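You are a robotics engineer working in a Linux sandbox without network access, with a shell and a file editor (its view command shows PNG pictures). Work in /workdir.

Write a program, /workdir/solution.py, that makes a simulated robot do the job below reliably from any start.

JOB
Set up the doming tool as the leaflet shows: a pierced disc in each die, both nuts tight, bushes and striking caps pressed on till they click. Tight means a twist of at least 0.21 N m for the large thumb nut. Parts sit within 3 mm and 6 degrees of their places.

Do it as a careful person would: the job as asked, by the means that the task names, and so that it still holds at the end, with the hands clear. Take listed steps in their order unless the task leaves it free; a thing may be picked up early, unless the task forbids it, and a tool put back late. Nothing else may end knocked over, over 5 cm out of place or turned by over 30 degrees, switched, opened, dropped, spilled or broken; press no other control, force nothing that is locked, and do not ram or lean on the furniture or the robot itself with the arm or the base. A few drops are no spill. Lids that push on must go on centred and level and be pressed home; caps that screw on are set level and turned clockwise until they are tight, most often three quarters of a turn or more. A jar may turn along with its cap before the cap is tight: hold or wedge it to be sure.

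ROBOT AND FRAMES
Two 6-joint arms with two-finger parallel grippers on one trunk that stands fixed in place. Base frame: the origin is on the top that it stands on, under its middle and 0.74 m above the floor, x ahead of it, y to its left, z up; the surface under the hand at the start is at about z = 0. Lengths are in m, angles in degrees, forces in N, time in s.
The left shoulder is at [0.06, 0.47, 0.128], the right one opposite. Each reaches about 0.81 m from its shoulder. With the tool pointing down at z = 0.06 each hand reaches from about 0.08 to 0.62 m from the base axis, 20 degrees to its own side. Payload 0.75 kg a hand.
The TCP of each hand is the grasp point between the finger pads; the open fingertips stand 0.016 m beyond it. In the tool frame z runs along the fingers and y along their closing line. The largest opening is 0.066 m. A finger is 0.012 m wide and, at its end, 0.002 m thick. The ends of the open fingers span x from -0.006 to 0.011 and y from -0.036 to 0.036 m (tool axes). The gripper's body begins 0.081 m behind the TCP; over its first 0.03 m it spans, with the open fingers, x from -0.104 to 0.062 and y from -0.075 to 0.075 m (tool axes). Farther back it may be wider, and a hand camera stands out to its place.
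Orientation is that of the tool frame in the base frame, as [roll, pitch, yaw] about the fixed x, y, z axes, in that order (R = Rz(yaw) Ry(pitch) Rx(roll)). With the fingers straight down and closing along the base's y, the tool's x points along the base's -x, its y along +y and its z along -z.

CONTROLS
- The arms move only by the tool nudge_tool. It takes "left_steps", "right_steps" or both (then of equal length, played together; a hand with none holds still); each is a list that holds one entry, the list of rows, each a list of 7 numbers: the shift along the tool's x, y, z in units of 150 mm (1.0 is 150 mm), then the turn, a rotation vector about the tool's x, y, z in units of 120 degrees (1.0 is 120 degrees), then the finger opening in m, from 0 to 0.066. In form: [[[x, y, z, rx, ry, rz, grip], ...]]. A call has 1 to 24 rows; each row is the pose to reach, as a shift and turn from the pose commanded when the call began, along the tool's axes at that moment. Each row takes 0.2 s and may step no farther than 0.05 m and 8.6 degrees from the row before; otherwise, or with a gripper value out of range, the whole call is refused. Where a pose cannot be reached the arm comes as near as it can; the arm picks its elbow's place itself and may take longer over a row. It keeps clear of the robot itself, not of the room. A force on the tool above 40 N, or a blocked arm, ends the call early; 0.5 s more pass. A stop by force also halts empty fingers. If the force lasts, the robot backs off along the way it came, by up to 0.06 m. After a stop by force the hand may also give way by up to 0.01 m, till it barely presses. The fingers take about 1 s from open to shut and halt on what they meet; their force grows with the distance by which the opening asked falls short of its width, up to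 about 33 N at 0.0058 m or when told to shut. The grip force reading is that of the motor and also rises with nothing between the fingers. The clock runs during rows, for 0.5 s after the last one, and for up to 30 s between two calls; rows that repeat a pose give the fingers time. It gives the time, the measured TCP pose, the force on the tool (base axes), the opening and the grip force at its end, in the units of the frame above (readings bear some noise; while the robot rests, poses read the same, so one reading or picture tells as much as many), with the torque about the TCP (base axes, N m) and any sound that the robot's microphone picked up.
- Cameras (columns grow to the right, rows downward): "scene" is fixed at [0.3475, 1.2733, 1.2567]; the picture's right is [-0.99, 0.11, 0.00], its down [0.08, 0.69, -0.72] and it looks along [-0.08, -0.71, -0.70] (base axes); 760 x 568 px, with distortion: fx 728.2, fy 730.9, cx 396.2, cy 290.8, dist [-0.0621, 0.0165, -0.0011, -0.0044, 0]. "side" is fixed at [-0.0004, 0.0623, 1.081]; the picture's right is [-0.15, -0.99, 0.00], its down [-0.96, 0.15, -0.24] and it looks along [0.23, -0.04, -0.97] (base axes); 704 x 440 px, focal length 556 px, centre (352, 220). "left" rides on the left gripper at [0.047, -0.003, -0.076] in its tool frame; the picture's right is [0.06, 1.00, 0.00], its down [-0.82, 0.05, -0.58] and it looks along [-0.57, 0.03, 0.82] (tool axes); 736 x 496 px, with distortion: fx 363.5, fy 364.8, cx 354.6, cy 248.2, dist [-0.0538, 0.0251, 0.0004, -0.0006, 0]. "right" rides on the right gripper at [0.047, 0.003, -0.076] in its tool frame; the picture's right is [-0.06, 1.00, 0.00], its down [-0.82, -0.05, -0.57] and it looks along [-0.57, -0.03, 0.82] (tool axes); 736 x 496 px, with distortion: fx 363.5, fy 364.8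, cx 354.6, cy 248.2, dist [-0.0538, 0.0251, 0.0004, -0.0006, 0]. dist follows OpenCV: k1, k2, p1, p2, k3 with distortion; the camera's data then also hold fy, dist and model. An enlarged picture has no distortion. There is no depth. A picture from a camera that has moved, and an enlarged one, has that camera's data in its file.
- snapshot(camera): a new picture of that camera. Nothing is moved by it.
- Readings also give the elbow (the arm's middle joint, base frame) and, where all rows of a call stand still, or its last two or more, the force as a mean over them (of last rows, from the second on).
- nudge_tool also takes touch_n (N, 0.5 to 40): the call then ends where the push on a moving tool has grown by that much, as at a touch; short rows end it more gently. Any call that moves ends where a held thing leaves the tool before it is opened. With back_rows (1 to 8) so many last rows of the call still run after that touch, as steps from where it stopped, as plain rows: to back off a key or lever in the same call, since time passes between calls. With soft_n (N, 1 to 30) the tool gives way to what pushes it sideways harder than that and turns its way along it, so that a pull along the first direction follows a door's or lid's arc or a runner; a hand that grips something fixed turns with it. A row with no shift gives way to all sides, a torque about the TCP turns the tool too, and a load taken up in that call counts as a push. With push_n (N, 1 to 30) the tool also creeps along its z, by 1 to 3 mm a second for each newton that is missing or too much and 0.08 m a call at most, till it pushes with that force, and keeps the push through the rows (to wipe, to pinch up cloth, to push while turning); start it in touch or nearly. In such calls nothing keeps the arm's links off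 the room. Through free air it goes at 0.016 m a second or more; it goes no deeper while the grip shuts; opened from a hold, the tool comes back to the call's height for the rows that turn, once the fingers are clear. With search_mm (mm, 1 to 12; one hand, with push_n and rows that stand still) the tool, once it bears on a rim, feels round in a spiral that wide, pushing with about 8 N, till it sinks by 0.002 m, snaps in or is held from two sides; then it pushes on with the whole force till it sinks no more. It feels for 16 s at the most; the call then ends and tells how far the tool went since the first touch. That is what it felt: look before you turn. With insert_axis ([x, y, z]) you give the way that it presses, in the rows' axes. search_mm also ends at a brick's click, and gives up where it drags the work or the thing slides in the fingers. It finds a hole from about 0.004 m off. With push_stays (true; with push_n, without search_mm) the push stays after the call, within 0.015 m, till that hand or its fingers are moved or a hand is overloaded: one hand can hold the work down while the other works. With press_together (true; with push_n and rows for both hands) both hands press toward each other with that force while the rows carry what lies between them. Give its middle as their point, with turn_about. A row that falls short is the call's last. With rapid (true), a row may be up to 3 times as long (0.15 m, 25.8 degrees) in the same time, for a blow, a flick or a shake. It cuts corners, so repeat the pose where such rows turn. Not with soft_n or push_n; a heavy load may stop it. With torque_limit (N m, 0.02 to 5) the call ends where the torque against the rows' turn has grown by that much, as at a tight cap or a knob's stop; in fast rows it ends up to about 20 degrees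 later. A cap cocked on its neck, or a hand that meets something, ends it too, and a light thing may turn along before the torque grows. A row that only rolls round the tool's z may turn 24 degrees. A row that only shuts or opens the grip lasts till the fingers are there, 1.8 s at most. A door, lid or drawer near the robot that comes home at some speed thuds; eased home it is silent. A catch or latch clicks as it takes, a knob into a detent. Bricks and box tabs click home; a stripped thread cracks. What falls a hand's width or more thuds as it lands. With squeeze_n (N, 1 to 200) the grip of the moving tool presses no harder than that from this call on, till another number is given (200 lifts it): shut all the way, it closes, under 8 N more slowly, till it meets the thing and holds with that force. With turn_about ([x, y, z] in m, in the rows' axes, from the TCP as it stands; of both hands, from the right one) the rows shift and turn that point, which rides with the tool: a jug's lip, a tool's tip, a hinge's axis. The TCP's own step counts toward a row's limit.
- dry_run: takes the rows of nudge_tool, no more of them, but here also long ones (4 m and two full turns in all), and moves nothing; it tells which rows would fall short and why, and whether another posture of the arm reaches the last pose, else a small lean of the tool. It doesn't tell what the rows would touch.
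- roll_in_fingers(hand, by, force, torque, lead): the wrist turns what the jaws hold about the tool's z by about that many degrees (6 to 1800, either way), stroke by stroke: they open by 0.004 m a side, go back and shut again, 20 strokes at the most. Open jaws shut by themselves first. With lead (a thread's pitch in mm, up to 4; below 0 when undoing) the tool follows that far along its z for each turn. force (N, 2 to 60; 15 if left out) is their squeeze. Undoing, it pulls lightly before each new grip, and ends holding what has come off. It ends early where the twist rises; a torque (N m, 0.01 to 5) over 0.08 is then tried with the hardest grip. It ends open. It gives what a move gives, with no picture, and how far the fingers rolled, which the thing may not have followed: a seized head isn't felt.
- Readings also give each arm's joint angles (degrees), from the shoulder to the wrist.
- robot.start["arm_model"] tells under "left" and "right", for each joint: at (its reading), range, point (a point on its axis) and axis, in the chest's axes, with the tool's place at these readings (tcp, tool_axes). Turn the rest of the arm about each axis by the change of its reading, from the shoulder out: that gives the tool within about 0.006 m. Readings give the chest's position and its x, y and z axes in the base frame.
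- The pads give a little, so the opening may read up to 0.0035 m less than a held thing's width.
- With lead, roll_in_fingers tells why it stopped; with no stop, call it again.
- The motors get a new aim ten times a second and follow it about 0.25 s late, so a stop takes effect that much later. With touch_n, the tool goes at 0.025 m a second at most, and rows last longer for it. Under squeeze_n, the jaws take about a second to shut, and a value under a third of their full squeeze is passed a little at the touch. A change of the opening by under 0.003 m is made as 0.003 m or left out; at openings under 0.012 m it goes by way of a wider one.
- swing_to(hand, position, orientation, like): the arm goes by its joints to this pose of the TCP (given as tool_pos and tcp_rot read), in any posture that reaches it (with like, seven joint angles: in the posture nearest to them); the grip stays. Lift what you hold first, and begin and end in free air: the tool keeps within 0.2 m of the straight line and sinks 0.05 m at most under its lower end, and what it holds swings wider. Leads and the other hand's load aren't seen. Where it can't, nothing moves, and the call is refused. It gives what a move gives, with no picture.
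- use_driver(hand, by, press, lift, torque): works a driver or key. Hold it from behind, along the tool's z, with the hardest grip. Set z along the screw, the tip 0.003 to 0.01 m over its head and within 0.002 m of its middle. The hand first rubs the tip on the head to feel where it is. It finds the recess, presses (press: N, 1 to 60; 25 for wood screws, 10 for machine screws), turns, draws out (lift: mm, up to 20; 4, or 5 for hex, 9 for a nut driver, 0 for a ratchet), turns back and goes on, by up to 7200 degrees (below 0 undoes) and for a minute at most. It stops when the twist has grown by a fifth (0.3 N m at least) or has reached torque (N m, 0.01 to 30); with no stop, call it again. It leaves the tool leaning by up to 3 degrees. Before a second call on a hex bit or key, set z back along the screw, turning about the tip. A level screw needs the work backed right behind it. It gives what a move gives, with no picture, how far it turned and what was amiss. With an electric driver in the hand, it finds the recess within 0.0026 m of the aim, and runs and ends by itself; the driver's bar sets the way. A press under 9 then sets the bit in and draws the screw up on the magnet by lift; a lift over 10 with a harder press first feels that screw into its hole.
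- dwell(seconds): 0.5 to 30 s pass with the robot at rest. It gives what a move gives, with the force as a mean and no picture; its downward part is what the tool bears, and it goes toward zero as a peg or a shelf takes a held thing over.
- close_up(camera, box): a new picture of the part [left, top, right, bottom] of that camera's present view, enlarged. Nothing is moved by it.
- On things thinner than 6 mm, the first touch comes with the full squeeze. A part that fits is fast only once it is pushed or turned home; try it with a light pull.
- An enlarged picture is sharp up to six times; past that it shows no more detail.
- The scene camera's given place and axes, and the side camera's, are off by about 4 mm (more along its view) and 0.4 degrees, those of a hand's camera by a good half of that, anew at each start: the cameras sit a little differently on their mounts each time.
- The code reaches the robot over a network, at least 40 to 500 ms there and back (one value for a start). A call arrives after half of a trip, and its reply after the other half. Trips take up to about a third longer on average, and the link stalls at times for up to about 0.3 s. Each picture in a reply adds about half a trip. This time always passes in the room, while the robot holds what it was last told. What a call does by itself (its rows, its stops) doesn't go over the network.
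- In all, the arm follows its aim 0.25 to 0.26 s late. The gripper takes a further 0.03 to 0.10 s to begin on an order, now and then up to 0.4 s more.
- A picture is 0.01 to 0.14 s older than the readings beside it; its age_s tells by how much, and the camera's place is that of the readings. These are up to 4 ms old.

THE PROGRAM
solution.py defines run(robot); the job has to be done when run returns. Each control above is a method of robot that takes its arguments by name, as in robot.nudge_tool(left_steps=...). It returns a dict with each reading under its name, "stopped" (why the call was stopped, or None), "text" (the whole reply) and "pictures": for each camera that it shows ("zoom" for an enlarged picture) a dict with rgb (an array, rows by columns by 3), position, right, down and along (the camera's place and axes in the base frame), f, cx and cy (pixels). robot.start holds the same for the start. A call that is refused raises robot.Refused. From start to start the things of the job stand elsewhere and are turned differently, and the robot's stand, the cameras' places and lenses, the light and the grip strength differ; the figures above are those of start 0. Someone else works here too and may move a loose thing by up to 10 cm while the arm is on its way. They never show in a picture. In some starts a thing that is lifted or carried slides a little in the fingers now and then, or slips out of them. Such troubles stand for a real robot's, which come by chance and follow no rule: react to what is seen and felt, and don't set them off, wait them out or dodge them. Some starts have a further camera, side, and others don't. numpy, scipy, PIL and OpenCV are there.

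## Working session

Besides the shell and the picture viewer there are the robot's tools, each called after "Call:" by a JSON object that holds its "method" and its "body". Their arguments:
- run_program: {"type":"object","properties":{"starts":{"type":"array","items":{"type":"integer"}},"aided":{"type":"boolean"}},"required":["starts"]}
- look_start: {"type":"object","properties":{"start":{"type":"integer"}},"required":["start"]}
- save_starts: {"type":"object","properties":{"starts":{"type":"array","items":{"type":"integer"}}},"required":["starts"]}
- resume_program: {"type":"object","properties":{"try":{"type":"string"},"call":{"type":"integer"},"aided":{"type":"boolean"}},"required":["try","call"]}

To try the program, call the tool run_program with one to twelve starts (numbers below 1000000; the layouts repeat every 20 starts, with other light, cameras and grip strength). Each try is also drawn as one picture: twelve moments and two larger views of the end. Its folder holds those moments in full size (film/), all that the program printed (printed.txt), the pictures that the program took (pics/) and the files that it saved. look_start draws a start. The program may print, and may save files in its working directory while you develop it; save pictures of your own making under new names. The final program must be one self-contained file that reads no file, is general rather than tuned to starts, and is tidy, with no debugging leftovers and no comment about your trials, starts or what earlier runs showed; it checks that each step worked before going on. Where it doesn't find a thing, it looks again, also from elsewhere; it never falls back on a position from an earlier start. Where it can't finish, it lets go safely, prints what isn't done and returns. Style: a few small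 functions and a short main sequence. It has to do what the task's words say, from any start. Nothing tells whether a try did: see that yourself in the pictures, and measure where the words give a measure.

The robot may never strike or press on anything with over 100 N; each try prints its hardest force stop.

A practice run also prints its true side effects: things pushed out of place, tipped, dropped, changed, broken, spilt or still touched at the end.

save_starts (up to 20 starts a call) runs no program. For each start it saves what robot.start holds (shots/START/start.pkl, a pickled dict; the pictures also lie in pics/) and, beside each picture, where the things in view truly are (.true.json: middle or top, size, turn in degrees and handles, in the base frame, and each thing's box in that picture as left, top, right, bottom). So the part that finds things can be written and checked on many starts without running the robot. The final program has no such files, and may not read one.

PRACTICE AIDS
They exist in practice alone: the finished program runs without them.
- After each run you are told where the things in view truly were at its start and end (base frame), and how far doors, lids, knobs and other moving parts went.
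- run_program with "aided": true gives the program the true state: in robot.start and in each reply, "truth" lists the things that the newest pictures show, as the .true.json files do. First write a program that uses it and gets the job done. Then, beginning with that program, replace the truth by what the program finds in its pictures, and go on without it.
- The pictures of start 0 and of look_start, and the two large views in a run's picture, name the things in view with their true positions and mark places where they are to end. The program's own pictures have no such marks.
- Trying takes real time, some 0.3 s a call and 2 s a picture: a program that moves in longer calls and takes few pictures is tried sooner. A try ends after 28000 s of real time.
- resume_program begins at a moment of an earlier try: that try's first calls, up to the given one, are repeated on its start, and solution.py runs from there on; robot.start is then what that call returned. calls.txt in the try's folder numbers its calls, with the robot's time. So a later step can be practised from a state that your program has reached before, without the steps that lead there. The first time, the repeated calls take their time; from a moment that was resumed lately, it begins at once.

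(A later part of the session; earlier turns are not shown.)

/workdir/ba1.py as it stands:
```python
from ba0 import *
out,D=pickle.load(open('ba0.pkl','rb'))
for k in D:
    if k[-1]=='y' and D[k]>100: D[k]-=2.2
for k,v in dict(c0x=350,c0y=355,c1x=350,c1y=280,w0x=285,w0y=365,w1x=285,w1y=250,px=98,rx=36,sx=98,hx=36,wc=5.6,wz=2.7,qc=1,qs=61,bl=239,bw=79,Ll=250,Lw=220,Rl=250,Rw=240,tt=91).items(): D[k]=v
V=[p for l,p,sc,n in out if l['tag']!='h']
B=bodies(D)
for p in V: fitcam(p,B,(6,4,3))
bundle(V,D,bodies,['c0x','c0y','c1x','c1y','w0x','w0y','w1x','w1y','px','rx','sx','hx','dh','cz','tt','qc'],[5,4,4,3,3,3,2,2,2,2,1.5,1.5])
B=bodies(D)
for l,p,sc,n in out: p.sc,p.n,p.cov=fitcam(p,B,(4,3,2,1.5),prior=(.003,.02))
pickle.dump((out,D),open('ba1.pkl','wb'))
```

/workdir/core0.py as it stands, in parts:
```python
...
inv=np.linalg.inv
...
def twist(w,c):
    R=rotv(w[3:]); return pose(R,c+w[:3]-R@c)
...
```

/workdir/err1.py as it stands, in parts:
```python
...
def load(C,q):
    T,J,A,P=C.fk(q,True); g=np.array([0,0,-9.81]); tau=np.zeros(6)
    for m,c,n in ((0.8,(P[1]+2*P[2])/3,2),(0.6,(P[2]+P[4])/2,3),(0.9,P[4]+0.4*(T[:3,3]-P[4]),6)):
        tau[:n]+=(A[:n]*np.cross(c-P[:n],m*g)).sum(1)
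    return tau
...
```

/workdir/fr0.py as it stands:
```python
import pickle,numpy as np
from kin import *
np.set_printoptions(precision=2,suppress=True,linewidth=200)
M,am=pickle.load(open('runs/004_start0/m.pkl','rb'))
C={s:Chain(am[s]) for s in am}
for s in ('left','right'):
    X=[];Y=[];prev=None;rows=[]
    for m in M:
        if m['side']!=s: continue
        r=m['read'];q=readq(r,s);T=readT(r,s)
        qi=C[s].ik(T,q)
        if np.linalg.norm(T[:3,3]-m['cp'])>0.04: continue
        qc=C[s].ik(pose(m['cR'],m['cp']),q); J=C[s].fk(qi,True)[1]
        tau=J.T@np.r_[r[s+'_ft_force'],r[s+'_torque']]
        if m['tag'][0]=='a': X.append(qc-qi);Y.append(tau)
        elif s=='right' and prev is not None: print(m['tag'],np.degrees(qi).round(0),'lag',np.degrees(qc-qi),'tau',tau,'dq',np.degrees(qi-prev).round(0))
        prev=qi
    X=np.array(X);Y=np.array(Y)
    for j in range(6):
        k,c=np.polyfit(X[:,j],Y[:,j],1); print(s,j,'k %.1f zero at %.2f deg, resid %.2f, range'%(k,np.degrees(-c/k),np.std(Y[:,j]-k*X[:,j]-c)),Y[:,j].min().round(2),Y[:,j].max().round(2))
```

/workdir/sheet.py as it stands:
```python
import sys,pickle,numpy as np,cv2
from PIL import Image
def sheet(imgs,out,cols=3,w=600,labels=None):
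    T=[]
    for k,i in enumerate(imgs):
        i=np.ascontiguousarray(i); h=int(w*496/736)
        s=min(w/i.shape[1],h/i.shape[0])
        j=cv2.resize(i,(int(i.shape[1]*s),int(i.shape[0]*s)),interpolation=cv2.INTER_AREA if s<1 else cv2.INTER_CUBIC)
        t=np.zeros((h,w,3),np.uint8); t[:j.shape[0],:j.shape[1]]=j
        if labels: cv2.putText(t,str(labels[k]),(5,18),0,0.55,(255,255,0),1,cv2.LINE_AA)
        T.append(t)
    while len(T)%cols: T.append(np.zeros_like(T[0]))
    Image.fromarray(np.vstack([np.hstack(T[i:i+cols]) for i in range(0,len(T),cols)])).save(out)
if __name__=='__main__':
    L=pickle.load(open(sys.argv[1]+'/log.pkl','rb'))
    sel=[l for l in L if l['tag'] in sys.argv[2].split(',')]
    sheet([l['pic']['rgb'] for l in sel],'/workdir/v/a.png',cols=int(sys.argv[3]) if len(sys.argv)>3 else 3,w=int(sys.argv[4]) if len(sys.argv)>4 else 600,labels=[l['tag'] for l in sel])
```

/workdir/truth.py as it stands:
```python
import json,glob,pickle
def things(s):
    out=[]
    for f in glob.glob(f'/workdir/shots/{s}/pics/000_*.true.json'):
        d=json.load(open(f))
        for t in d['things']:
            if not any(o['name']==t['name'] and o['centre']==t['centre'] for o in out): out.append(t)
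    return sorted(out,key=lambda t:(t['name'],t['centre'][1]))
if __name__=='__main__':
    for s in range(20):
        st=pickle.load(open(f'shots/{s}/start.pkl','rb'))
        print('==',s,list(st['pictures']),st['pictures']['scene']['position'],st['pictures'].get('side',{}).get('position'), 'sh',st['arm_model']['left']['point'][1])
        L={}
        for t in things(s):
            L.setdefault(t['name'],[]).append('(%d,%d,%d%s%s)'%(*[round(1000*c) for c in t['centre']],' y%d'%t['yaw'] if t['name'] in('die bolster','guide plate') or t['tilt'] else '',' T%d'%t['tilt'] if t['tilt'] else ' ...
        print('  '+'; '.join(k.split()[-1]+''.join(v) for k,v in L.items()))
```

View /workdir/start0/pics/000_side.png

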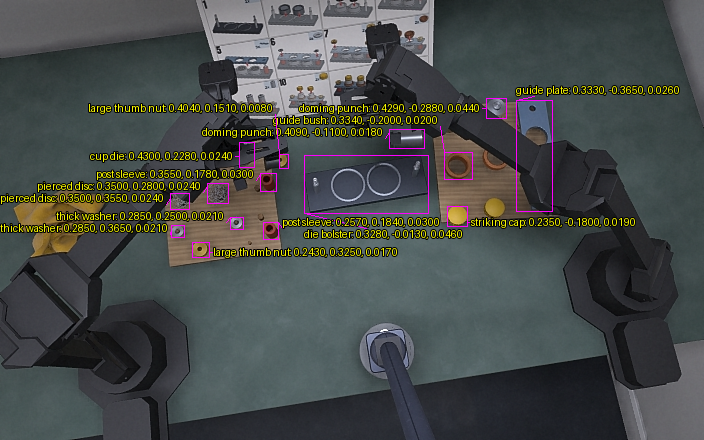

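View /workdir/start0/pics/000_scene.png

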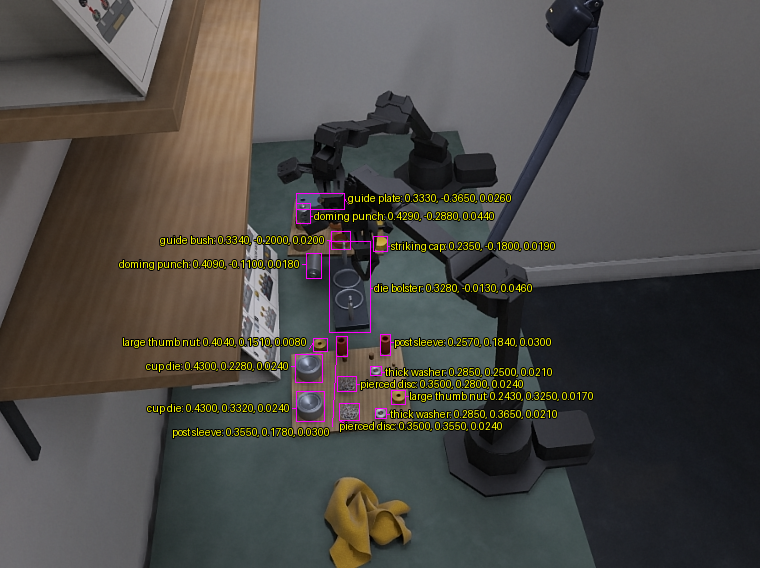

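```bash
cd /workdir && rm -f ba0.pkl init0.pkl && python3 truth.py | grep -v '^==' | nl -v0 | cut -c1-520; python3 -c "
import pickle
st=pickle.load(open('shots/0/start.pkl','rb'))
print(st['arm_model']); print([k for k in st]); print({k:(v if k!='rgb' else v.shape) for k,v in st['pictures']['left'].items()})
"; cat fr2.py; cat err1.py; cat fing0.py
```

```text
     0	  die(430,228,24)(430,332,24); bolster(328,-13,46 y-89); punch(429,-288,44)(409,-110,18 y175 T90); bush(334,-200,20); plate(333,-365,26 y-5); nut(404,151,8)(243,325,17); disc(350,280,24)(350,355,24); sleeve(355,178,30)(257,184,30); cap(235,-180,19); washer(285,250,21)(285,365,21)
     1	  die(415,80,24)(430,232,24); bolster(322,-90,46 y-94); punch(433,-370,44)(433,-285,44); bush(314,-251,20); plate(345,-455,26 y0); nut(236,181,17)(243,225,17); disc(350,180,24)(350,255,24); sleeve(193,31,11 y-179 T90)(232,273,30); cap(219,-251,16 y-40 T23); washer(285,150,21)(285,265,21)
     2	  die(436,110,24)(423,229,24); bolster(274,-98,46 y40); punch(424,-368,44)(431,-284,44); bush(344,-276,20); plate(330,-446,26 y-5); nut(226,106,17)(237,211,17); disc(346,172,24)(342,247,24); sleeve(308,87,30)(281,186,30); cap(259,-269,19); washer(283,138,21)(276,253,21)
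     3	  die(381,111,24)(379,201,24); bolster(239,-123,46 y-161); punch(383,-420,44)(383,-335,44); bush(250,-291,18 y51 T20); plate(295,-505,26 y0); nut(185,132,17)(190,175,17); disc(297,131,24)(297,206,24); sleeve(336,-16,11 y-179 T90)(179,25,30); cap(164,-345,17 y-147 T27); washer(233,100,21)(232,215,21)
     4	  die(422,73,24)(434,207,24); bolster(282,-135,46 y-166); punch(408,-385,44)(440,-242,18 y-1 T90); bush(327,-314,20); plate(345,-505,26 y0); nut(224,41,17)(271,171,17); disc(345,129,24)(349,204,24); sleeve(356,43,30)(220,115,30); cap(260,-335,19); washer(278,103,21)(285,218,21)
     5	  die(380,278,24)(380,382,24); bolster(229,28,46 y7); punch(370,-234,44)(379,-81,35); bush(313,-160,20); plate(280,-317,26 y-1); nut(199,231,17)(221,341,17); disc(300,330,24)(300,405,24); sleeve(310,201,21)(300,252,30); cap(208,-166,19); washer(235,300,21)(235,415,21)
     6	  die(430,128,24)(427,264,24); bolster(293,-103,46 y154); punch(417,-364,44)(422,-279,44); bush(343,-266,20); plate(324,-444,26 y-3); nut(307,89,17)(272,194,17); disc(350,180,24)(350,255,24); sleeve(211,40,11 y-179 T90)(222,174,30); cap(240,-250,19); washer(285,150,21)(285,265,21)
     7	  die(435,143,24)(423,322,24); bolster(288,-39,46 y-91); punch(433,-320,44)(425,-134,18 y3 T90); bush(348,-217,20); plate(345,-405,26 y0); nut(243,275,17)(228,327,17); disc(350,230,24)(350,305,24); sleeve(298,99,20 y-36 T59)(224,223,30); cap(263,-205,19); washer(285,200,21)(285,315,21)
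     8	  die(430,178,24)(437,258,24); bolster(322,-38,46 y-13); punch(433,-320,44)(432,-143,18 y-177 T90); bush(345,-185,16 y-93 T16); plate(345,-405,26 y0); nut(372,108,9 y15 T19)(224,147,17); disc(350,230,24)(350,305,24); sleeve(289,124,30)(278,275,30); cap(246,-242,19); washer(285,200,21)(285,315,21)
     9	  die(380,278,24)(380,382,24); bolster(240,47,46 y34); punch(371,-231,44)(381,-146,44); bush(303,-107,20); plate(274,-305,26 y-7); nut(281,277,17)(204,351,17); disc(300,330,24)(300,405,24); sleeve(149,203,11 y-43 T90)(382,204,21); cap(198,-117,19); washer(235,300,21)(235,415,21)
    10	  die(421,38,24)(433,154,24); bolster(300,-140,46 y-90); punch(433,-420,44)(433,-335,44); bush(312,-349,20); plate(345,-505,26 y0); nut(243,80,17)(224,201,17); disc(350,130,24)(350,205,24); sleeve(262,29,30)(287,143,30); cap(221,-286,15 y-150 T17); washer(285,100,21)(285,215,21)
    11	  die(430,128,24)(425,283,24); bolster(270,-89,46 y-100); punch(433,-370,44)(443,-191,18 y0 T90); bush(345,-285,20); plate(345,-455,26 y0); nut(243,130,17)(235,248,17); disc(350,180,24)(350,255,24); sleeve(410,43,11 y173 T90)(288,71,30); cap(239,-307,19); washer(285,150,21)(285,265,21)
    12	  die(380,128,24)(381,207,24); bolster(233,-96,46 y-89); punch(384,-380,44)(381,-295,44); bush(303,-275,20); plate(299,-468,26 y2); nut(296,60,9 y-83 T18)(181,199,17); disc(300,180,24)(300,255,24); sleeve(199,40,21 y12 T57)(326,111,30); cap(194,-319,19); washer(235,150,21)(235,265,21)
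    13	  die(431,35,24)(415,157,24); bolster(319,-143,46 y34); punch(437,-420,44)(436,-335,44); bush(348,-336,20); plate(351,-506,26 y1); nut(306,2,8)(246,153,17); disc(350,130,24)(350,205,24); sleeve(223,49,30)(420,218,30); cap(263,-338,19); washer(285,100,21)(285,215,21)
    14	  die(366,104,21 y-107 T13)(368,234,24); bolster(231,6,46 y3); punch(369,-321,44)(383,-147,18 y-5 T90); bush(287,-231,20); plate(276,-400,26 y-4); nut(208,125,17)(270,148,17); disc(300,230,24)(300,305,24); sleeve(360,174,30)(248,250,30); cap(201,-196,19); washer(235,200,21)(235,315,21)
    15	  die(430,128,24)(430,232,24); bolster(319,-89,46 y32); punch(411,-379,44)(410,-294,44); bush(346,-301,20); plate(325,-466,26 y1); nut(243,130,17)(256,211,17); disc(350,180,24)(350,255,24); sleeve(428,34,11 y-2 T90)(353,125,30); cap(237,-298,19); washer(285,150,21)(285,265,21)
    16	  die(402,91,24)(430,205,24); bolster(325,-77,46 y-17); punch(423,-381,44)(435,-203,18 y-5 T90); bush(346,-286,20); plate(326,-455,26 y-7); nut(326,60,9 y-91 T18)(437,280,17); disc(350,180,24)(350,255,24); sleeve(247,85,30)(225,181,30); cap(290,-248,19); washer(285,150,21)(285,265,21)
    17	  die(430,78,24)(430,182,24); bolster(332,-84,46 y177); punch(417,-425,44)(409,-285,35); bush(323,-347,20); plate(336,-516,26 y5); nut(231,12,12 y77 T41)(231,232,17); disc(350,130,24)(350,205,24); sleeve(351,53,30)(243,160,30); cap(252,-308,16 y-75 T21); washer(285,100,21)(285,215,21)
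    18	  die(374,126,24)(388,341,24 y114 T4); bolster(229,-81,46 y35); punch(383,-320,44)(383,-235,44); bush(295,-235,20); plate(295,-405,26 y0); nut(191,192,17)(192,244,17); disc(301,236,24)(306,311,24); sleeve(257,155,30)(250,256,30); cap(210,-235,19); washer(234,210,21)(241,324,21)
    19	  die(430,128,24)(421,283,24); bolster(300,-48,46 y11); punch(420,-406,44)(418,-238,35); bush(344,-272,18 y24 T24); plate(324,-482,26 y-6); nut(228,94,17)(223,229,17); disc(350,180,24)(350,255,24); sleeve(330,40,11 y-177 T90)(336,115,30); cap(236,-290,19); washer(285,150,21)(285,265,21)
{'left': {'at': [49.53, 3.57, 0.0, 75.47, 0.07, 102.17, 49.37], 'range': [[-175.0, 175.0], [-104.0, 70.0], [0.0, 0.0], [2.0, 178.0], [-175.0, 175.0], [-105.0, 126.0], [-175.0, 175.0]], 'point': [[0.06, 0.47, -0.048], [0.06, 0.47, 0.0], [0.06, 0.47, 0.0], [0.1107, 0.4106, 0.2957], [0.2382, 0.2612, 0.3338], [0.3019, 0.1865, 0.3528], [0.3004, 0.1881, 0.2481]], 'axis': [[0.0, 0.0, -1.0], [0.7607, 0.6491, 0.0], [0.0, 0.0, 0.0], [0.7607, 0.6491, 0.0], [-0.6373, 0.7468, -0.1901], [0.7609, 0.6489, -0.0012], [0.0146, -0.0152, 0.9998]], 'slides': [False, False, False, False, False, False, False], 'tcp': [0.299, 0.1896, 0.1531], 'tool_axes': [[-0.9999, 0.0021, 0.0138], [0.0023, 0.9999, 0.0152], [-0.0138, 0.0152, -0.9998]]}, 'right': {'at': [55.32, 37.73, 0.0, 30.8, 0.12, 112.8, 54.73], 'range': [[-175.0, 175.0], [-104.0, 70.0], [0.0, 0.0], [2.0, 178.0], [-175.0, 175.0], [-105.0, 126.0], [-175.0, 175.0]], 'point': [[0.06, -0.47, -0.048], [0.06, -0.47, 0.0], [0.06, -0.47, 0.0], [0.1912, -0.2803, 0.2009], [0.2971, -0.1272, 0.2741], [0.3501, -0.0507, 0.3107], [0.3485, -0.0526, 0.206]], 'axis': [[0.0, 0.0, 1.0], [-0.8224, 0.5689, 0.0], [0.0, 0.0, 0.0], [-0.8224, 0.5689, 0.0], [0.5294, 0.7653, 0.3661], [-0.8228, 0.5683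, 0.0019], [-0.0147, -0.0179, -0.9997]], 'slides': [False, False, False, False, False, False, False], 'tcp': [0.3472, -0.0543, 0.111], 'tool_axes': [[-0.9998, -0.0103, 0.0141], [-0.0106, 0.9998, -0.0178], [-0.0139, -0.0179, -0.9997]]}}
['stopped', 'text', 't', 'left_tool_pos', 'left_tcp_rot', 'left_ft_force', 'left_torque', 'left_opening', 'left_finger_force', 'left_joint angles', 'left_elbow', 'right_tool_pos', 'right_tcp_rot', 'right_ft_force', 'right_torque', 'right_opening', 'right_finger_force', 'right_joint angles', 'right_elbow', 'chest position', 'chest axes', 'pictures', 'arm_model']
{'position': array([0.2527, 0.1858, 0.3569]), 'right': array([-0.0581,  0.9982,  0.0155]), 'down': array([0.8235, 0.0392, 0.566 ]), 'along': array([ 0.5644,  0.0456, -0.8243]), 'f': 363.5, 'cx': 354.6, 'cy': 248.2, 'fy': 364.8, 'dist': array([-0.0538,  0.0251,  0.0004, -0.0006,  0.    ]), 'model': 'radial', 'age_s': 0.033, 'rgb': (496, 736, 3)}
import pickle,numpy as np,sys
from kin import *
np.set_printoptions(precision=2,suppress=True,linewidth=200)
M,am=pickle.load(open('runs/007_start0/m.pkl','rb'))
C=Chain(am['left']);s='left';S=[]
for m in M[1:]:
    r=m['read'];q=readq(r,s);T=readT(r,s);qi=C.ik(T,q);qc=C.ik(pose(m['cR'],m['cp']),q); S.append((m['tag'],qi,qc))
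def feats(q):
    T,J,A,P=C.fk(q,True); g=np.array([0,0,-1.]); 
    m=lambda c,j:A[j]@np.cross(c-P[j],g)
    return np.array([m(P[2],1),m(P[4],2),m(T[:3,3],4),m(T[:3,3],3)])
rows=[]
for i in range(1,len(S)-1):
    if S[i][0]=='move': rows.append((S[i+1][1]-S[i-1][1],S[i+1][2]-S[i+1][1],feats(S[i+1][1]),S[i][2]-S[i][1],S[i+1][1]))
dq=np.degrees([r[0] for r in rows]);lag=np.degrees([r[1] for r in rows]);F=np.array([r[2] for r in rows]);lag0=np.degrees([r[3] for r in rows])
R=np.zeros_like(lag)
for j in range(6):
    k=abs(dq[:,j])>0.3
    X=np.c_[np.sign(dq[:,j]),np.ones(len(F))]
    if j==1: X=np.c_[X,F[:,:2]]
    if j==2: X=np.c_[X,F[:,1]]
    for name,Y in(('after hold',lag),('at once',lag0)):
        c=np.linalg.lstsq(X[k],Y[k,j],rcond=None)[0]; print(j,name,k.sum(),c,'rms',np.std(Y[k,j]-X[k]@c).round(2),end=' | ')
        if Y is lag: R[k,j]=Y[k,j]-X[k]@c
    print()
print(np.corrcoef(R.T))
E=np.array([C.fk(r[4],True)[1]@np.radians(x) for r,x in zip(rows,R)]); print('cart rms',E[:,:3].std(0)*1000,np.degrees(E[:,3:].std(0)))
for j in (1,2,4):
    o=np.argsort(dq[:,j]); print(j,' '.join('%.1f:%.2f'%(dq[i,j],R[i,j]) for i in o if R[i,j]))
print(F.min(0),F.max(0))
import pickle
from dims0 import *
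from scipy.optimize import least_squares
np.set_printoptions(precision=2,suppress=True,linewidth=200)
out,D=pickle.load(open('ba1.pkl','rb'))
am=pickle.load(open('shots/0/start.pkl','rb'))['arm_model']
def load(C,q):
    T,J,A,P=C.fk(q,True); g=np.array([0,0,-9.81]); tau=np.zeros(6)
    for m,c,n in ((0.8,(P[1]+2*P[2])/3,2),(0.6,(P[2]+P[4])/2,3),(0.9,P[4]+0.4*(T[:3,3]-P[4]),6)):
        tau[:n]+=(A[:n]*np.cross(c-P[:n],m*g)).sum(1)
    return tau
for side in('left','right'):
    C=Chain(am[side]); R=[]
    for l,p,_,_ in out:
        if l['cam']!=side or l['box'] is not None or p.cov is None or p.n<400 or p.sc<0.55: continue
        if l['tag']=='h' and len(R)>9: continue
        Tr=readT(l['read'],side); q=C.ik(Tr,readq(l['read'],side)); R.append((q,p,inv(Tr)@p.T0,load(C,q),l['tag']))
    M0=R[0][2]; print(side,len(R),'mount spread',np.std([r[2][:3,3] for r in R],0)*1000)
    for name,mask in (('off',[1]*6+[0]*24),('off+mount',[1]*12+[0]*18),('+sag',[1]*18+[0]*12),('+gain',[1]*24+[0]*6),('+base',[1]*18+[0]*6+[1]*6),('all',[1]*30)):
        sig=np.r_[[.05]*6,[.003]*3,[.005]*3,[.02]*6,[.02]*6,[.003]*3,[.005]*3]*np.array(mask)
        def res(x,raw=False):
            x=x*sig; o=[]
            for q,p,M,tau,_ in R:
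                T=twist(x[24:],np.array([0.06,0.47*(1 if side=='left' else -1),0]))@C.fk(q+x[:6]+x[12:18]*tau+x[18:24]*(q-R[0][0]))@M@twist(x[6:12],np.zeros(3))
                c=(p.T@inv(M))[:3,3]; E=p.T@inv(T)
                o.append(np.r_[(xf(E,c)-c)*1000,Rot.from_matrix(E[:3,:3]).as_rotvec(degrees=True)*4])
            return np.array(o) if raw else np.r_[np.ravel(o)*2,x/np.maximum(sig,1e-9)]
        f=least_squares(res,np.zeros(30),loss='soft_l1'); e=res(f.x,True); x=f.x*sig
        print(name,'rms mm',np.sqrt((e[:,:3]**2).mean(0)),'deg',np.sqrt((e[:,3:]**2).mean(0))/4)
        if name in('+sag','all'): print('   off',np.degrees(x[:6]),'mount',x[6:9]*1000,np.degrees(x[9:12]),'sag',np.degrees(x[12:18]),'gain',x[18:24]*100,'base',x[24:27]*1000,np.degrees(x[27:]))
import pickle
from core0 import *
from scipy.optimize import least_squares
from sheet import sheet
np.set_printoptions(precision=2,suppress=True,linewidth=200)
V=[]
for s in range(20):
    st=pickle.load(open(f'shots/{s}/start.pkl','rb'))
    for side in('left','right'):
        p=Pic(st['pictures'][side]); M=inv(readT(st,side))@p.T; M[:3,3]=[.04715,-.0031*(1 if side=='left' else -1),-.0753]; V.append([p,M,st[side+'_opening'],len(V),side])
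L=pickle.load(open('runs/005_start10/log.pkl','rb'))
for l in L:
    if l['tag'] in('fing','fingz') and l['read']['left_opening']>0.01: V.append([Pic(l['pic']),V[20][1],l['read']['left_opening'],20,'left'])
for side in('left','right'):
    R=Rot.from_matrix([v[1][:3,:3] for v in V[:40] if v[4]==side]).mean().as_matrix()
    for v in V:
        if v[4]==side: v[1][:3,:3]=R
W=np.array([[15,9,-8],[11,0.3,14],[1.3,0,14],[-8,1.8,-6]],float)
def pts(W,o):
    P=[];T=[]
    for sg in(-1,1):
        w=W/1000; w=np.c_[w[:,0],sg*(w[:,1]+o/2),w[:,2]]
        for a,b in zip(w,w[1:]):
            t=np.linspace(.12,.88,12)[:,None]; P.append(a+(b-a)*t); T.append(np.tile(unit(b-a),(12,1)))
    return np.vstack(P),np.vstack(T)
X=np.zeros((40,6)); sig=np.repeat([.002,.004],3)
for reach in (14,10,6,4,3,2,1.5):
    C=[]
    for p,M,o,k,_ in V:
        p.T=M@twist(X[k]*sig,np.zeros(3)); z=p.f[0]/363
        P,T=pts(W,o); E,n,w,off=search(p,P,T,reach*1.5*z,reach*z); C.append((E,n,np.sqrt(w)))
    def res(x):
        Wx=x[:12].reshape(4,3); Xx=x[12:].reshape(40,6); r=[Xx.ravel()*.5,(Wx-W).ravel()*.05]
        for (p,M,o,k,_),(E,n,w) in zip(V,C): r.append(w*((p.proj(pts(Wx,o)[0],M@twist(Xx[k]*sig,np.zeros(3)))-E)*n).sum(1))
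        return np.concatenate(r)
    f=least_squares(res,np.r_[W.ravel(),X.ravel()],loss='cauchy',f_scale=reach/3,max_nfev=4); W=f.x[:12].reshape(4,3); X=f.x[12:].reshape(40,6)
    print(reach,W.ravel(),np.median(abs(f.fun)))
print((X*sig)[:,:3].std(0)*1000,np.degrees((X*sig)[:,3:].std(0)),(X*sig)[:2,:3]*1000,(X*sig)[0::2,:3].mean(0)*1000,(X*sig)[1::2,:3].mean(0)*1000)
O=[]
for i in (0,1,7,41,45,47):
    p,M,o,k,_=V[i]; p.T=M@twist(X[k]*sig,np.zeros(3)); im=(255*(p.rgb/255.)**.6).astype(np.uint8)
    for u,v in p.proj(pts(W,o)[0]): cv2.circle(im,(int(u*16),int(v*16)),14,(0,255,0),-1,cv2.LINE_AA,4)
    O.append(im)
sheet(O,'v/a.png',3,500)
```

```bash
cd /workdir && mkdir -p dev old && mv ba0.py ba1.py dims0.py err0.py err1.py fr0.py fr1.py fr2.py init0.py fing0.py old/ && rm -f ba1.pkl && cat > src/10_geometry.py <<'EOF'
import cv2
import numpy as np
from numpy.linalg import inv, norm
from scipy.spatial import ConvexHull
from scipy.spatial.transform import Rotation

MM = 0.001
DEG = np.pi / 180
X, Y, Z = np.eye(3)
ORIGIN = np.zeros(3)
LEVEL = np.eye(3)


# ---------------------------------------------------------------- geometry

def unit(v):
    return v / np.maximum(norm(v, axis=-1, keepdims=True), 1e-12)


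def turn(vector):
    """Rotation matrix of a rotation vector (or of an array of them)."""
    return Rotation.from_rotvec(vector).as_matrix()


def turn_vector(rotation):
    return Rotation.from_matrix(rotation).as_rotvec()


def pose(rotation=LEVEL, position=ORIGIN):
    result = np.eye(4)
    result[:3, :3], result[:3, 3] = rotation, position
    return result


def apply(frame, points):
    return points @ frame[:3, :3].T + frame[:3, 3]


def shifted(frame, offset):
    return pose(position=offset) @ frame


def nudged(frame, twist):
    """The frame shifted by twist[:3] and turned about its own origin by twist[3:]."""
    return pose(turn(twist[3:]) @ frame[:3, :3], frame[:3, 3] + twist[:3])


def hand_axes(heading, pitch=0.0):
    """Fingers down, hand camera looking toward `heading`, tips swung that way by `pitch`."""
    return turn(heading * Z) @ turn((np.pi - pitch) * Y)
EOF
cat > src/20_arm.py <<'EOF'
# ---------------------------------------------------------------- arms

UPPER_ARM, FOREARM, HAND_LENGTH = np.array([0.05955, 0, 0.3]), 0.3, 0.2
JOINT_LOW = np.array([-170, -100, 27, -150, 15, -166]) * DEG
JOINT_HIGH = np.array([170, 66, 172, 150, 120, 166]) * DEG
STIFFNESS = np.array([43, 265, 227, 10.4, 37, 10.4])
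SLACK = np.array([0.32, 0.68, 0.5, 0.17, 0.16, 0.3]) * DEG
WIDE_OPEN = 0.066


class Arm:
    """One arm. Poses are true ones: `offset` holds what the joints truly have beyond their readings."""

    def __init__(self, robot, side):
        self.robot, self.side, self.sign = robot, side, 1 if side == "left" else -1
        self.shoulder = np.add(robot.start["arm_model"][side]["point"][1], robot.start["chest position"])
        self.offset = np.zeros(6)
        self.grip = WIDE_OPEN
        self.take(robot.start)
        self.forget_aim()
        self.given_mount = inv(self.forward(self.joints)) @ camera_pose(robot.start["pictures"][side])
        self.mount = self.given_mount

    def frames(self, q):
        """Axis and place of each joint, and the tool's pose."""
        rotation, place, axes, places = LEVEL, self.shoulder, [], []
        links = ORIGIN, UPPER_ARM, FOREARM * X, ORIGIN, ORIGIN, HAND_LENGTH * X
        turns = turn(np.array([Z, Y, Y, X, Y, X]) * (q - [0, 0, np.pi / 2, 0, 0, 0])[:, None])
        for axis, step, link in zip((Z, Y, Y, X, Y, X), turns, links):
            axes.append(rotation @ axis)
            places.append(place)
            rotation = rotation @ step
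            place = place + rotation @ link
        return np.array(axes), np.array(places), pose(rotation @ [Z, Y, -X], place)

    def forward(self, q):
        return self.frames(q)[2]

    def inverse(self, tool):
        """Joint angles for a tool pose, elbow up; the arm is stretched out where it can't reach."""
        wrist = tool[:3, 3] - HAND_LENGTH * tool[:3, 2] - self.shoulder
        upper, span = norm(UPPER_ARM), norm(wrist)
        corner = np.arccos(np.clip((span ** 2 - upper ** 2 - FOREARM ** 2) / (2 * upper * FOREARM), -1, 1))
        rise = np.arcsin(wrist[2] / span) + np.arctan2(FOREARM * np.sin(corner), upper + FOREARM * np.cos(corner))
        bend, azimuth = np.arctan2(UPPER_ARM[0], UPPER_ARM[2]), np.arctan2(wrist[1], wrist[0])
        w = (turn(azimuth * Z) @ turn((corner - rise) * Y)).T @ tool[:3, :3] @ [-Z, Y, X]
        return np.array([azimuth, np.pi / 2 - rise - bend, corner + bend, np.arctan2(w[1, 0], -w[2, 0]),
                         np.arccos(np.clip(w[0, 0], -1, 1)), np.arctan2(w[0, 1], w[0, 2])])

    def margin(self, tool):
        """How far the joints are from the ends of their useful range at this pose."""
        q = self.inverse(tool)
        return min((q - JOINT_LOW).min(), (JOINT_HIGH - q).min())

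    def sag(self, q, push=ORIGIN):
        """How far the aim must lead the joints to bear the arm's weight and to give this push."""
        axes, places, tool = self.frames(q)
        torque = np.zeros(6)
        for joints, point, force in ((2, places[2], 5.2 * Z), (3, places[3], 4.0 * Z),
                                     (6, apply(tool, np.array([0, 0, -0.13])), 4.5 * Z), (6, tool[:3, 3], push)):
            torque[:joints] += (axes * np.cross(point - places, force)).sum(1)[:joints]
        return torque / STIFFNESS

    def take(self, reply):
        axes = Rotation.from_euler("xyz", reply[self.side + "_tcp_rot"], degrees=True).as_matrix()
        self.joints = self.inverse(pose(axes, reply[self.side + "_tool_pos"]))
        self.opening = reply[self.side + "_opening"]
        self.reply = reply

    def forget_aim(self):
        """Guess the motors' aim anew, after the robot has moved it by itself."""
        self.lag = np.zeros(6)
        self.aim = self.joints + self.sag(self.joints)

    @property
    def tool(self):
        return self.forward(self.joints + self.offset)

    def path(self, start, goal, step):
        """Joint readings along a straight line, with the wrist turning the way its joints allow."""
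        q0, q1 = self.inverse(start), self.inverse(goal)
        swing = max(abs(q1 - q0)[3:].max(), norm(turn_vector(goal[:3, :3] @ start[:3, :3].T)))
        count = int(max(norm(goal[:3, 3] - start[:3, 3]) / step, swing / (7 * DEG))) + 1
        return [self.inverse(pose(self.forward(q0 + t * (q1 - q0))[:3, :3], (1 - t) * start[:3, 3] + t * goal[:3, 3]))
                - self.offset for t in np.arange(1, count + 1) / count]

    def move(self, *goals, step=0.04, push=ORIGIN, free=True):
        """Go through these poses, leading each joint by its sag and friction. False if the robot stopped short."""
        aims, last, start, run = [], self.joints, self.tool, np.zeros(6)
        for goal in goals:
            for q in self.path(start, goal, step):
                moving = abs(q - last) > 0.03 * DEG
                run = np.where(moving & (run * (q - last) < 0), 0, run) + moving * (q - last)
                self.lag = np.where(moving, SLACK * np.sign(q - last), self.lag)
                aims.append(q + self.sag(q, push) + self.lag)
                last = np.where(moving, q, last)
            start = goal
        if not self.send(aims + aims[-1:]):
            return False
        if free:
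            slid = abs(run) > 0.3 * DEG
            self.aim = np.where(slid, self.joints + self.sag(self.joints) + self.lag, self.aim)
            self.lag = np.clip(self.aim - self.joints - self.sag(self.joints), -SLACK, SLACK)
        return True

    def send(self, aims, **options):
        """Play joint aims as rows of nudge_tool."""
        rows = [self.aim]
        for aim in aims:
            change = inv(self.forward(rows[-1])) @ self.forward(aim)
            count = int(max(norm(change[:3, 3]) / 0.047, norm(turn_vector(change[:3, :3])) / (8.2 * DEG))) + 1
            rows += list(np.linspace(rows[-1], aim, count + 1)[1:])
        for first in range(1, len(rows), 24):
            batch, back = rows[first:first + 24], inv(self.forward(self.aim))
            steps = [back @ self.forward(aim) for aim in batch]
            steps = [np.r_[s[:3, 3] / 0.15, turn_vector(s[:3, :3]) / (120 * DEG), self.grip].tolist() for s in steps]
            self.take(self.robot.nudge_tool(**{self.side + "_steps": [steps]}, **options))
            self.aim = batch[-1]
            if self.reply["stopped"]:
                self.forget_aim()
                return False
        return True

    def set_grip(self, opening, squeeze=200):
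        self.grip = float(np.clip(opening, 0, WIDE_OPEN))
        self.send([self.aim], squeeze_n=squeeze)


def camera_pose(picture):
    axes = np.array([picture["right"], picture["down"], picture["along"]]).T
    return pose(turn(turn_vector(axes)), picture["position"])
EOF
cat > build.py <<'EOF'
import sys,glob
parts=[open(f).read().rstrip('\n') for f in sorted(glob.glob('/workdir/src/*.py'))]
text='\n\n\n'.join(parts)+'\n'
open('/workdir/core.py','w').write(text)
for h in sys.argv[1:]:
    if h!='final': text+='\n\n'+open(f'/workdir/dev/{h}.py').read()
if sys.argv[1:]: open('/workdir/solution.py','w').write(text)
EOF
python3 build.py && cat > t0.py <<'EOF'
from core import *
import pickle
np.set_printoptions(precision=2,suppress=True,linewidth=200)
class R: pass
for s in (0,3,7,12):
    r=R(); r.start=pickle.load(open(f'shots/{s}/start.pkl','rb'))
    for side in('left','right'):
        a=Arm(r,side); print(s,side,a.shoulder*1000,a.joints/DEG,r.start[side+'_joint angles'],(a.tool[:3,3]-r.start[side+'_tool_pos'])*1000,a.mount[:3,3]*1000,turn_vector(a.mount[:3,:3])/DEG, a.sag(a.joints)/DEG)
EOF
python3 t0.py
```

```text
0 left [ 59.8 470.1 128.1] [-49.48   3.6   75.37  -0.02 102.23 -49.38] [49.5, 3.6, 0.0, 75.5, 0.1, 102.2, 49.4] [ 0. -0. -0.] [ 47.55  -3.   -75.1 ] [-28.13 -26.58  83.57] [ 0.   -0.77 -0.63 -0.    0.01 -0.  ]
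0 right [  59.8 -469.9  128.1] [ 55.29  37.75  30.68   0.08 112.85  54.71] [55.3, 37.7, 0.0, 30.8, 0.1, 112.8, 54.7] [-0. -0. -0.] [ 46.9    3.77 -75.23] [-26.92 -28.61  90.17] [ 0.   -1.19 -0.6   0.    0.01 -0.  ]
3 left [ 59.9 470.1 128.1] [-53.72  27.66  48.24   0.01 105.46 -53.41] [53.7, 27.6, 0.0, 48.4, 0.1, 105.4, 53.4] [-0.  0.  0.] [ 46.94  -2.59 -75.52] [-28.12 -26.4   83.65] [ 0.   -1.1  -0.62  0.    0.01  0.  ]
3 right [  59.9 -469.9  128.1] [39.63  3.82 82.77  0.03 94.54 39.42] [39.7, 3.8, 0.0, 82.8, 0.0, 94.6, 39.4] [-0.  0. -0.] [ 46.78   2.04 -75.51] [-26.91 -28.54  90.22] [ 0.   -0.78 -0.64  0.    0.01 -0.  ]
7 left [ 59.8 470.  127.8] [-50.17   6.4   79.69   0.04  95.05 -49.96] [50.1, 6.4, 0.0, 79.8, 0.0, 95.0, 49.9] [ 0. -0.  0.] [ 46.81  -2.97 -75.49] [-28.14 -26.46  83.58] [ 0.   -0.82 -0.64  0.    0.01 -0.  ]
7 right [  59.8 -470.   127.8] [ 55.11  36.3   33.38  -0.01 111.55  54.61] [55.1, 36.2, 0.0, 33.6, 0.1, 111.4, 54.5] [-0. -0.  0.] [ 47.38   3.19 -75.19] [-26.96 -28.53  90.17] [ 0.   -1.18 -0.6  -0.    0.01 -0.  ]
12 left [ 59.9 470.  128.1] [-52.43  20.11  60.39  -0.02 100.78 -52.13] [52.4, 20.1, 0.0, 60.4, 0.1, 100.8, 52.1] [-0.  0.  0.] [ 46.63  -3.22 -75.42] [-27.98 -26.55  83.58] [ 0.   -1.01 -0.63 -0.    0.01  0.  ]
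12 right [  59.9 -470.   128.1] [49.86  3.94 82.84  0.02 94.42 49.46] [49.9, 3.9, 0.0, 82.9, 0.1, 94.4, 49.5] [-0. -0.  0.] [ 47.63   2.24 -75.39] [-26.77 -28.61  90.14] [ 0.   -0.79 -0.64  0.    0.01  0.  ]
```

```bash
cd /workdir && cat > dev/survey.py <<'EOF'
import pickle, time
VIEWS = [(0.27, 0.10, 0.20, -85, 0), (0.21, 0.11, 0.19, 0, -8), (0.31, 0.13, 0.21, 70, 0), (0.38, 0.22, 0.22, -165, -12),
         (0.30, 0.32, 0.18, -90, -10), (0.21, 0.30, 0.20, 10, -15)]
def run(robot):
    LOG=[]; t0=time.time()
    arms=[Arm(robot,'left'),Arm(robot,'right')]
    def park(a): a.move(pose(hand_axes(0),[0.28,0.55*a.sign,0.22]))
    def pic(a,tag):
        t=time.time(); p=robot.snapshot(camera=a.side)['pictures'][a.side]
        LOG.append(dict(tag=tag,side=a.side,pic=p,opening=a.opening,joints=a.joints,t=a.reply['t'],dt=time.time()-t))
    park(arms[0])
    for a in arms[::-1]:
        for k,(x,y,z,h,p) in enumerate(VIEWS):
            G=pose(hand_axes(h*DEG*a.sign,p*DEG),[x,y*a.sign-(0.08 if a.sign<0 else 0),z]); t=time.time(); t1=a.reply['t']
            ok=a.move(G); print(a.side,k,ok,'margin %.0f'%(a.margin(G)/DEG),np.round((a.tool[:3,3]-G[:3,3])/MM,1),np.round((a.joints-a.inverse(G))/DEG,2),'%.1f %.1f'%(time.time()-t,a.reply['t']-t1)) if robot.start['t']<0 or k==3 else None
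            LOG.append(dict(tag='err',side=a.side,q=a.joints,e=a.joints-a.inverse(G),ok=ok))
            pic(a,'v%d'%k)
        a.set_grip(0.024); a.send([a.aim]); pic(a,'f'); a.grip=WIDE_OPEN
        if a.sign<0: park(a)
    print('real',time.time()-t0,time.strftime('%X'),np.mean([l['dt'] for l in LOG if 'dt' in l]))
    st={k:v for k,v in robot.start.items()}
    pickle.dump((st,LOG),open('log.pkl','wb'))
EOF
python3 build.py survey
```

```text
(no output)
```

Call:
{"method": "run_program", "body": {"starts": [0,10,5]}}

```text
start 0: the program ran to its end; ended at 64 s after 34 calls; force stops 0; side effects: none; picture: runs/008_start0/film.png
truly, at the start (base frame, m): die bolster middle [0.328, -0.013, 0.046], turned -89.0 degrees; guide plate middle [0.333, -0.365, 0.026], turned -5.0 degrees; cup die middle [0.43, 0.332, 0.024], turned -90.0 degrees; pierced disc middle [0.35, 0.355, 0.024], turned -90.0 degrees; post sleeve middle [0.355, 0.178, 0.03], turned 39.0 degrees; thick washer middle [0.285, 0.365, 0.021], turned -90.0 degrees; doming punch middle [0.409, -0.11, 0.018], turned 175.0 degrees; cup die middle [0.43, 0.228, 0.024], turned -90.0 degrees; pierced disc middle [0.35, 0.28, 0.024], turned -90.0 degrees; post sleeve middle [0.257, 0.184, 0.03], turned 41.0 degrees; thick washer middle [0.285, 0.25, 0.021], turned -90.0 degrees; doming punch middle [0.429, -0.288, 0.044], turned -95.0 degrees; large thumb nut middle [0.243, 0.325, 0.017], turned -90.0 degrees; guide bush middle [0.334, -0.2, 0.02], turned -140.0 degrees; striking cap middle [0.235, -0.18, 0.019], turned 144.0 degrees; large thumb nut middle [0.404, 0.151, 0.008], turned 11.0 degrees
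truly, at the end (base frame, m): die bolster middle [0.328, -0.013, 0.046], turned -89.0 degrees; guide plate middle [0.333, -0.365, 0.026], turned -5.0 degrees; cup die middle [0.43, 0.332, 0.024], turned -90.0 degrees; pierced disc middle [0.35, 0.355, 0.024], turned -90.0 degrees; post sleeve middle [0.355, 0.178, 0.03], turned 39.0 degrees; thick washer middle [0.285, 0.365, 0.021], turned -90.0 degrees; doming punch middle [0.409, -0.11, 0.018], turned 175.0 degrees; cup die middle [0.43, 0.228, 0.024], turned -90.0 degrees; pierced disc middle [0.35, 0.28, 0.024], turned -90.0 degrees; post sleeve middle [0.257, 0.184, 0.03], turned 41.0 degrees; thick washer middle [0.285, 0.25, 0.021], turned -90.0 degrees; doming punch middle [0.429, -0.288, 0.044], turned -95.0 degrees; large thumb nut middle [0.243, 0.325, 0.017], turned -90.0 degrees; guide bush middle [0.334, -0.2, 0.02], turned -140.0 degrees; striking cap middle [0.235, -0.18, 0.019], turned 144.0 degrees; large thumb nut middle [0.404, 0.151, 0.008], turned 11.0 degrees
right 3 True margin 35 [ 0.9 -1.8  2.5] [-0.06 -0.38  0.05 -0.49 -0.17 -0.21] 5.8 8.9
left 3 True margin 38 [-0.2  0.1  1.4] [-0.22 -0.12 -0.06  0.43  0.11 -0.33] 6.2 9.1
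real 55.92856311798096 03:32:56 1.0899101155144828

start 10: the program ran to its end; ended at 67 s after 34 calls; force stops 0; side effects: none; picture: runs/008_start10/film.png
truly, at the start (base frame, m): die bolster middle [0.3, -0.14, 0.046], turned -90.0 degrees; guide plate middle [0.345, -0.505, 0.026], turned 0.0 degrees; cup die middle [0.433, 0.154, 0.024], turned 94.0 degrees; pierced disc middle [0.35, 0.205, 0.024], turned -90.0 degrees; post sleeve middle [0.287, 0.143, 0.03], turned -177.0 degrees; thick washer middle [0.285, 0.215, 0.021], turned -90.0 degrees; doming punch middle [0.433, -0.335, 0.044], turned -90.0 degrees; cup die middle [0.421, 0.038, 0.024], turned 153.0 degrees; pierced disc middle [0.35, 0.13, 0.024], turned -90.0 degrees; post sleeve middle [0.262, 0.029, 0.03], turned 156.0 degrees; thick washer middle [0.285, 0.1, 0.021], turned -90.0 degrees; doming punch middle [0.433, -0.42, 0.044], turned -90.0 degrees; large thumb nut middle [0.224, 0.201, 0.017], turned -5.0 degrees; guide bush middle [0.312, -0.349, 0.02], turned -13.0 degrees; striking cap middle [0.221, -0.286, 0.015], turned -150.0 degrees; large thumb nut middle [0.243, 0.08, 0.017], turned -90.0 degrees
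truly, at the end (base frame, m): die bolster middle [0.3, -0.14, 0.046], turned -90.0 degrees; guide plate middle [0.345, -0.505, 0.026], turned 0.0 degrees; cup die middle [0.433, 0.154, 0.024], turned 94.0 degrees; pierced disc middle [0.35, 0.205, 0.024], turned -90.0 degrees; post sleeve middle [0.287, 0.143, 0.03], turned -177.0 degrees; thick washer middle [0.285, 0.215, 0.021], turned -90.0 degrees; doming punch middle [0.433, -0.335, 0.044], turned -90.0 degrees; cup die middle [0.421, 0.038, 0.024], turned 153.0 degrees; pierced disc middle [0.35, 0.13, 0.024], turned -90.0 degrees; post sleeve middle [0.262, 0.029, 0.03], turned 156.0 degrees; thick washer middle [0.285, 0.1, 0.021], turned -90.0 degrees; doming punch middle [0.433, -0.42, 0.044], turned -90.0 degrees; large thumb nut middle [0.224, 0.201, 0.017], turned -5.0 degrees; guide bush middle [0.312, -0.349, 0.02], turned -13.0 degrees; striking cap middle [0.221, -0.286, 0.015], turned -150.0 degrees; large thumb nut middle [0.243, 0.08, 0.017], turned -90.0 degrees
right 3 True margin 35 [ 0.5 -0.8  1.3] [-0.   -0.39  0.27 -0.29 -0.47  0.23] 5.6 9.3
left 3 True margin 38 [0.3 0.5 1. ] [ 0.   -0.11 -0.02  0.16  0.01  0.11] 6.2 9.1
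real 56.240599155426025 03:32:57 1.1317523547581263

start 5: the program ran to its end; ended at 62 s after 34 calls; force stops 0; side effects: none; picture: runs/008_start5/film.png
truly, at the start (base frame, m): die bolster middle [0.229, 0.028, 0.046], turned 7.0 degrees; guide plate middle [0.28, -0.317, 0.026], turned -1.0 degrees; cup die middle [0.38, 0.382, 0.024], turned -90.0 degrees; pierced disc middle [0.3, 0.405, 0.024], turned -90.0 degrees; post sleeve middle [0.3, 0.252, 0.03], turned -90.0 degrees; thick washer middle [0.235, 0.415, 0.021], turned -90.0 degrees; doming punch middle [0.379, -0.081, 0.035], turned -111.0 degrees; cup die middle [0.38, 0.278, 0.024], turned -90.0 degrees; pierced disc middle [0.3, 0.33, 0.024], turned -90.0 degrees; post sleeve middle [0.31, 0.201, 0.021], turned 47.0 degrees; thick washer middle [0.235, 0.3, 0.021], turned -90.0 degrees; doming punch middle [0.37, -0.234, 0.044], turned -91.0 degrees; large thumb nut middle [0.199, 0.231, 0.017], turned -4.0 degrees; guide bush middle [0.313, -0.16, 0.02], turned -178.0 degrees; striking cap middle [0.208, -0.166, 0.019], turned -148.0 degrees; large thumb nut middle [0.221, 0.341, 0.017], turned -94.0 degrees
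truly, at the end (base frame, m): die bolster middle [0.229, 0.028, 0.046], turned 7.0 degrees; guide plate middle [0.28, -0.317, 0.026], turned -1.0 degrees; cup die middle [0.38, 0.382, 0.024], turned -90.0 degrees; pierced disc middle [0.3, 0.405, 0.024], turned -90.0 degrees; post sleeve middle [0.3, 0.252, 0.03], turned -90.0 degrees; thick washer middle [0.235, 0.415, 0.021], turned -90.0 degrees; doming punch middle [0.379, -0.081, 0.035], turned -111.0 degrees; cup die middle [0.38, 0.278, 0.024], turned -90.0 degrees; pierced disc middle [0.3, 0.33, 0.024], turned -90.0 degrees; post sleeve middle [0.31, 0.201, 0.021], turned 47.0 degrees; thick washer middle [0.235, 0.3, 0.021], turned -90.0 degrees; doming punch middle [0.37, -0.234, 0.044], turned -91.0 degrees; large thumb nut middle [0.199, 0.231, 0.017], turned -4.0 degrees; guide bush middle [0.313, -0.16, 0.02], turned -178.0 degrees; striking cap middle [0.208, -0.166, 0.019], turned -148.0 degrees; large thumb nut middle [0.221, 0.341, 0.017], turned -94.0 degrees
right 3 True margin 35 [-0.2 -1.5  3.3] [ 0.08 -0.55  0.08 -0.48 -0.04  0.19] 5.1 8.8
left 3 True margin 38 [ 1.2  1.8 -0. ] [ 0.19 -0.17  0.26  0.24 -0.28  0.14] 6.4 8.6
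real 53.926164627075195 03:32:54 1.0701696702412196
```

```bash
ls /workdir/runs
```

```text
002_start0
003_start0
004_start0
005_start10
006_start0
007_start0
008_start0
008_start10
008_start5
```

```bash
cd /workdir && python3 - <<'EOF'
import pickle
from sheet import sheet
st,L=pickle.load(open('runs/008_start10/log.pkl','rb'))
L=[l for l in L if 'pic' in l]
sheet([l['pic']['rgb'] for l in L],'v/a.png',4,480,[l['side']+l['tag'] for l in L])
EOF
cat runs/008_start10/calls.txt | cut -c1-150 | head -20; nproc; free -g
```

```text
1 3.3 s nudge_tool
2 6.8 s nudge_tool
3 7.0 s snapshot
4 10.6 s nudge_tool
5 10.8 s snapshot
6 14.0 s nudge_tool
7 14.2 s snapshot
8 19.8 s nudge_tool
9 23.3 s nudge_tool
10 23.5 s snapshot
11 26.7 s nudge_tool
12 26.9 s snapshot
13 30.9 s nudge_tool
14 31.1 s snapshot
15 32.6 s nudge_tool
16 33.5 s nudge_tool
17 33.8 s snapshot
18 36.4 s nudge_tool
19 39.9 s nudge_tool
20 40.0 s snapshot
2
               total        used        free      shared  buff/cache   available
Mem:               3           0           3           0           0           3
Swap:              0           0           0
```

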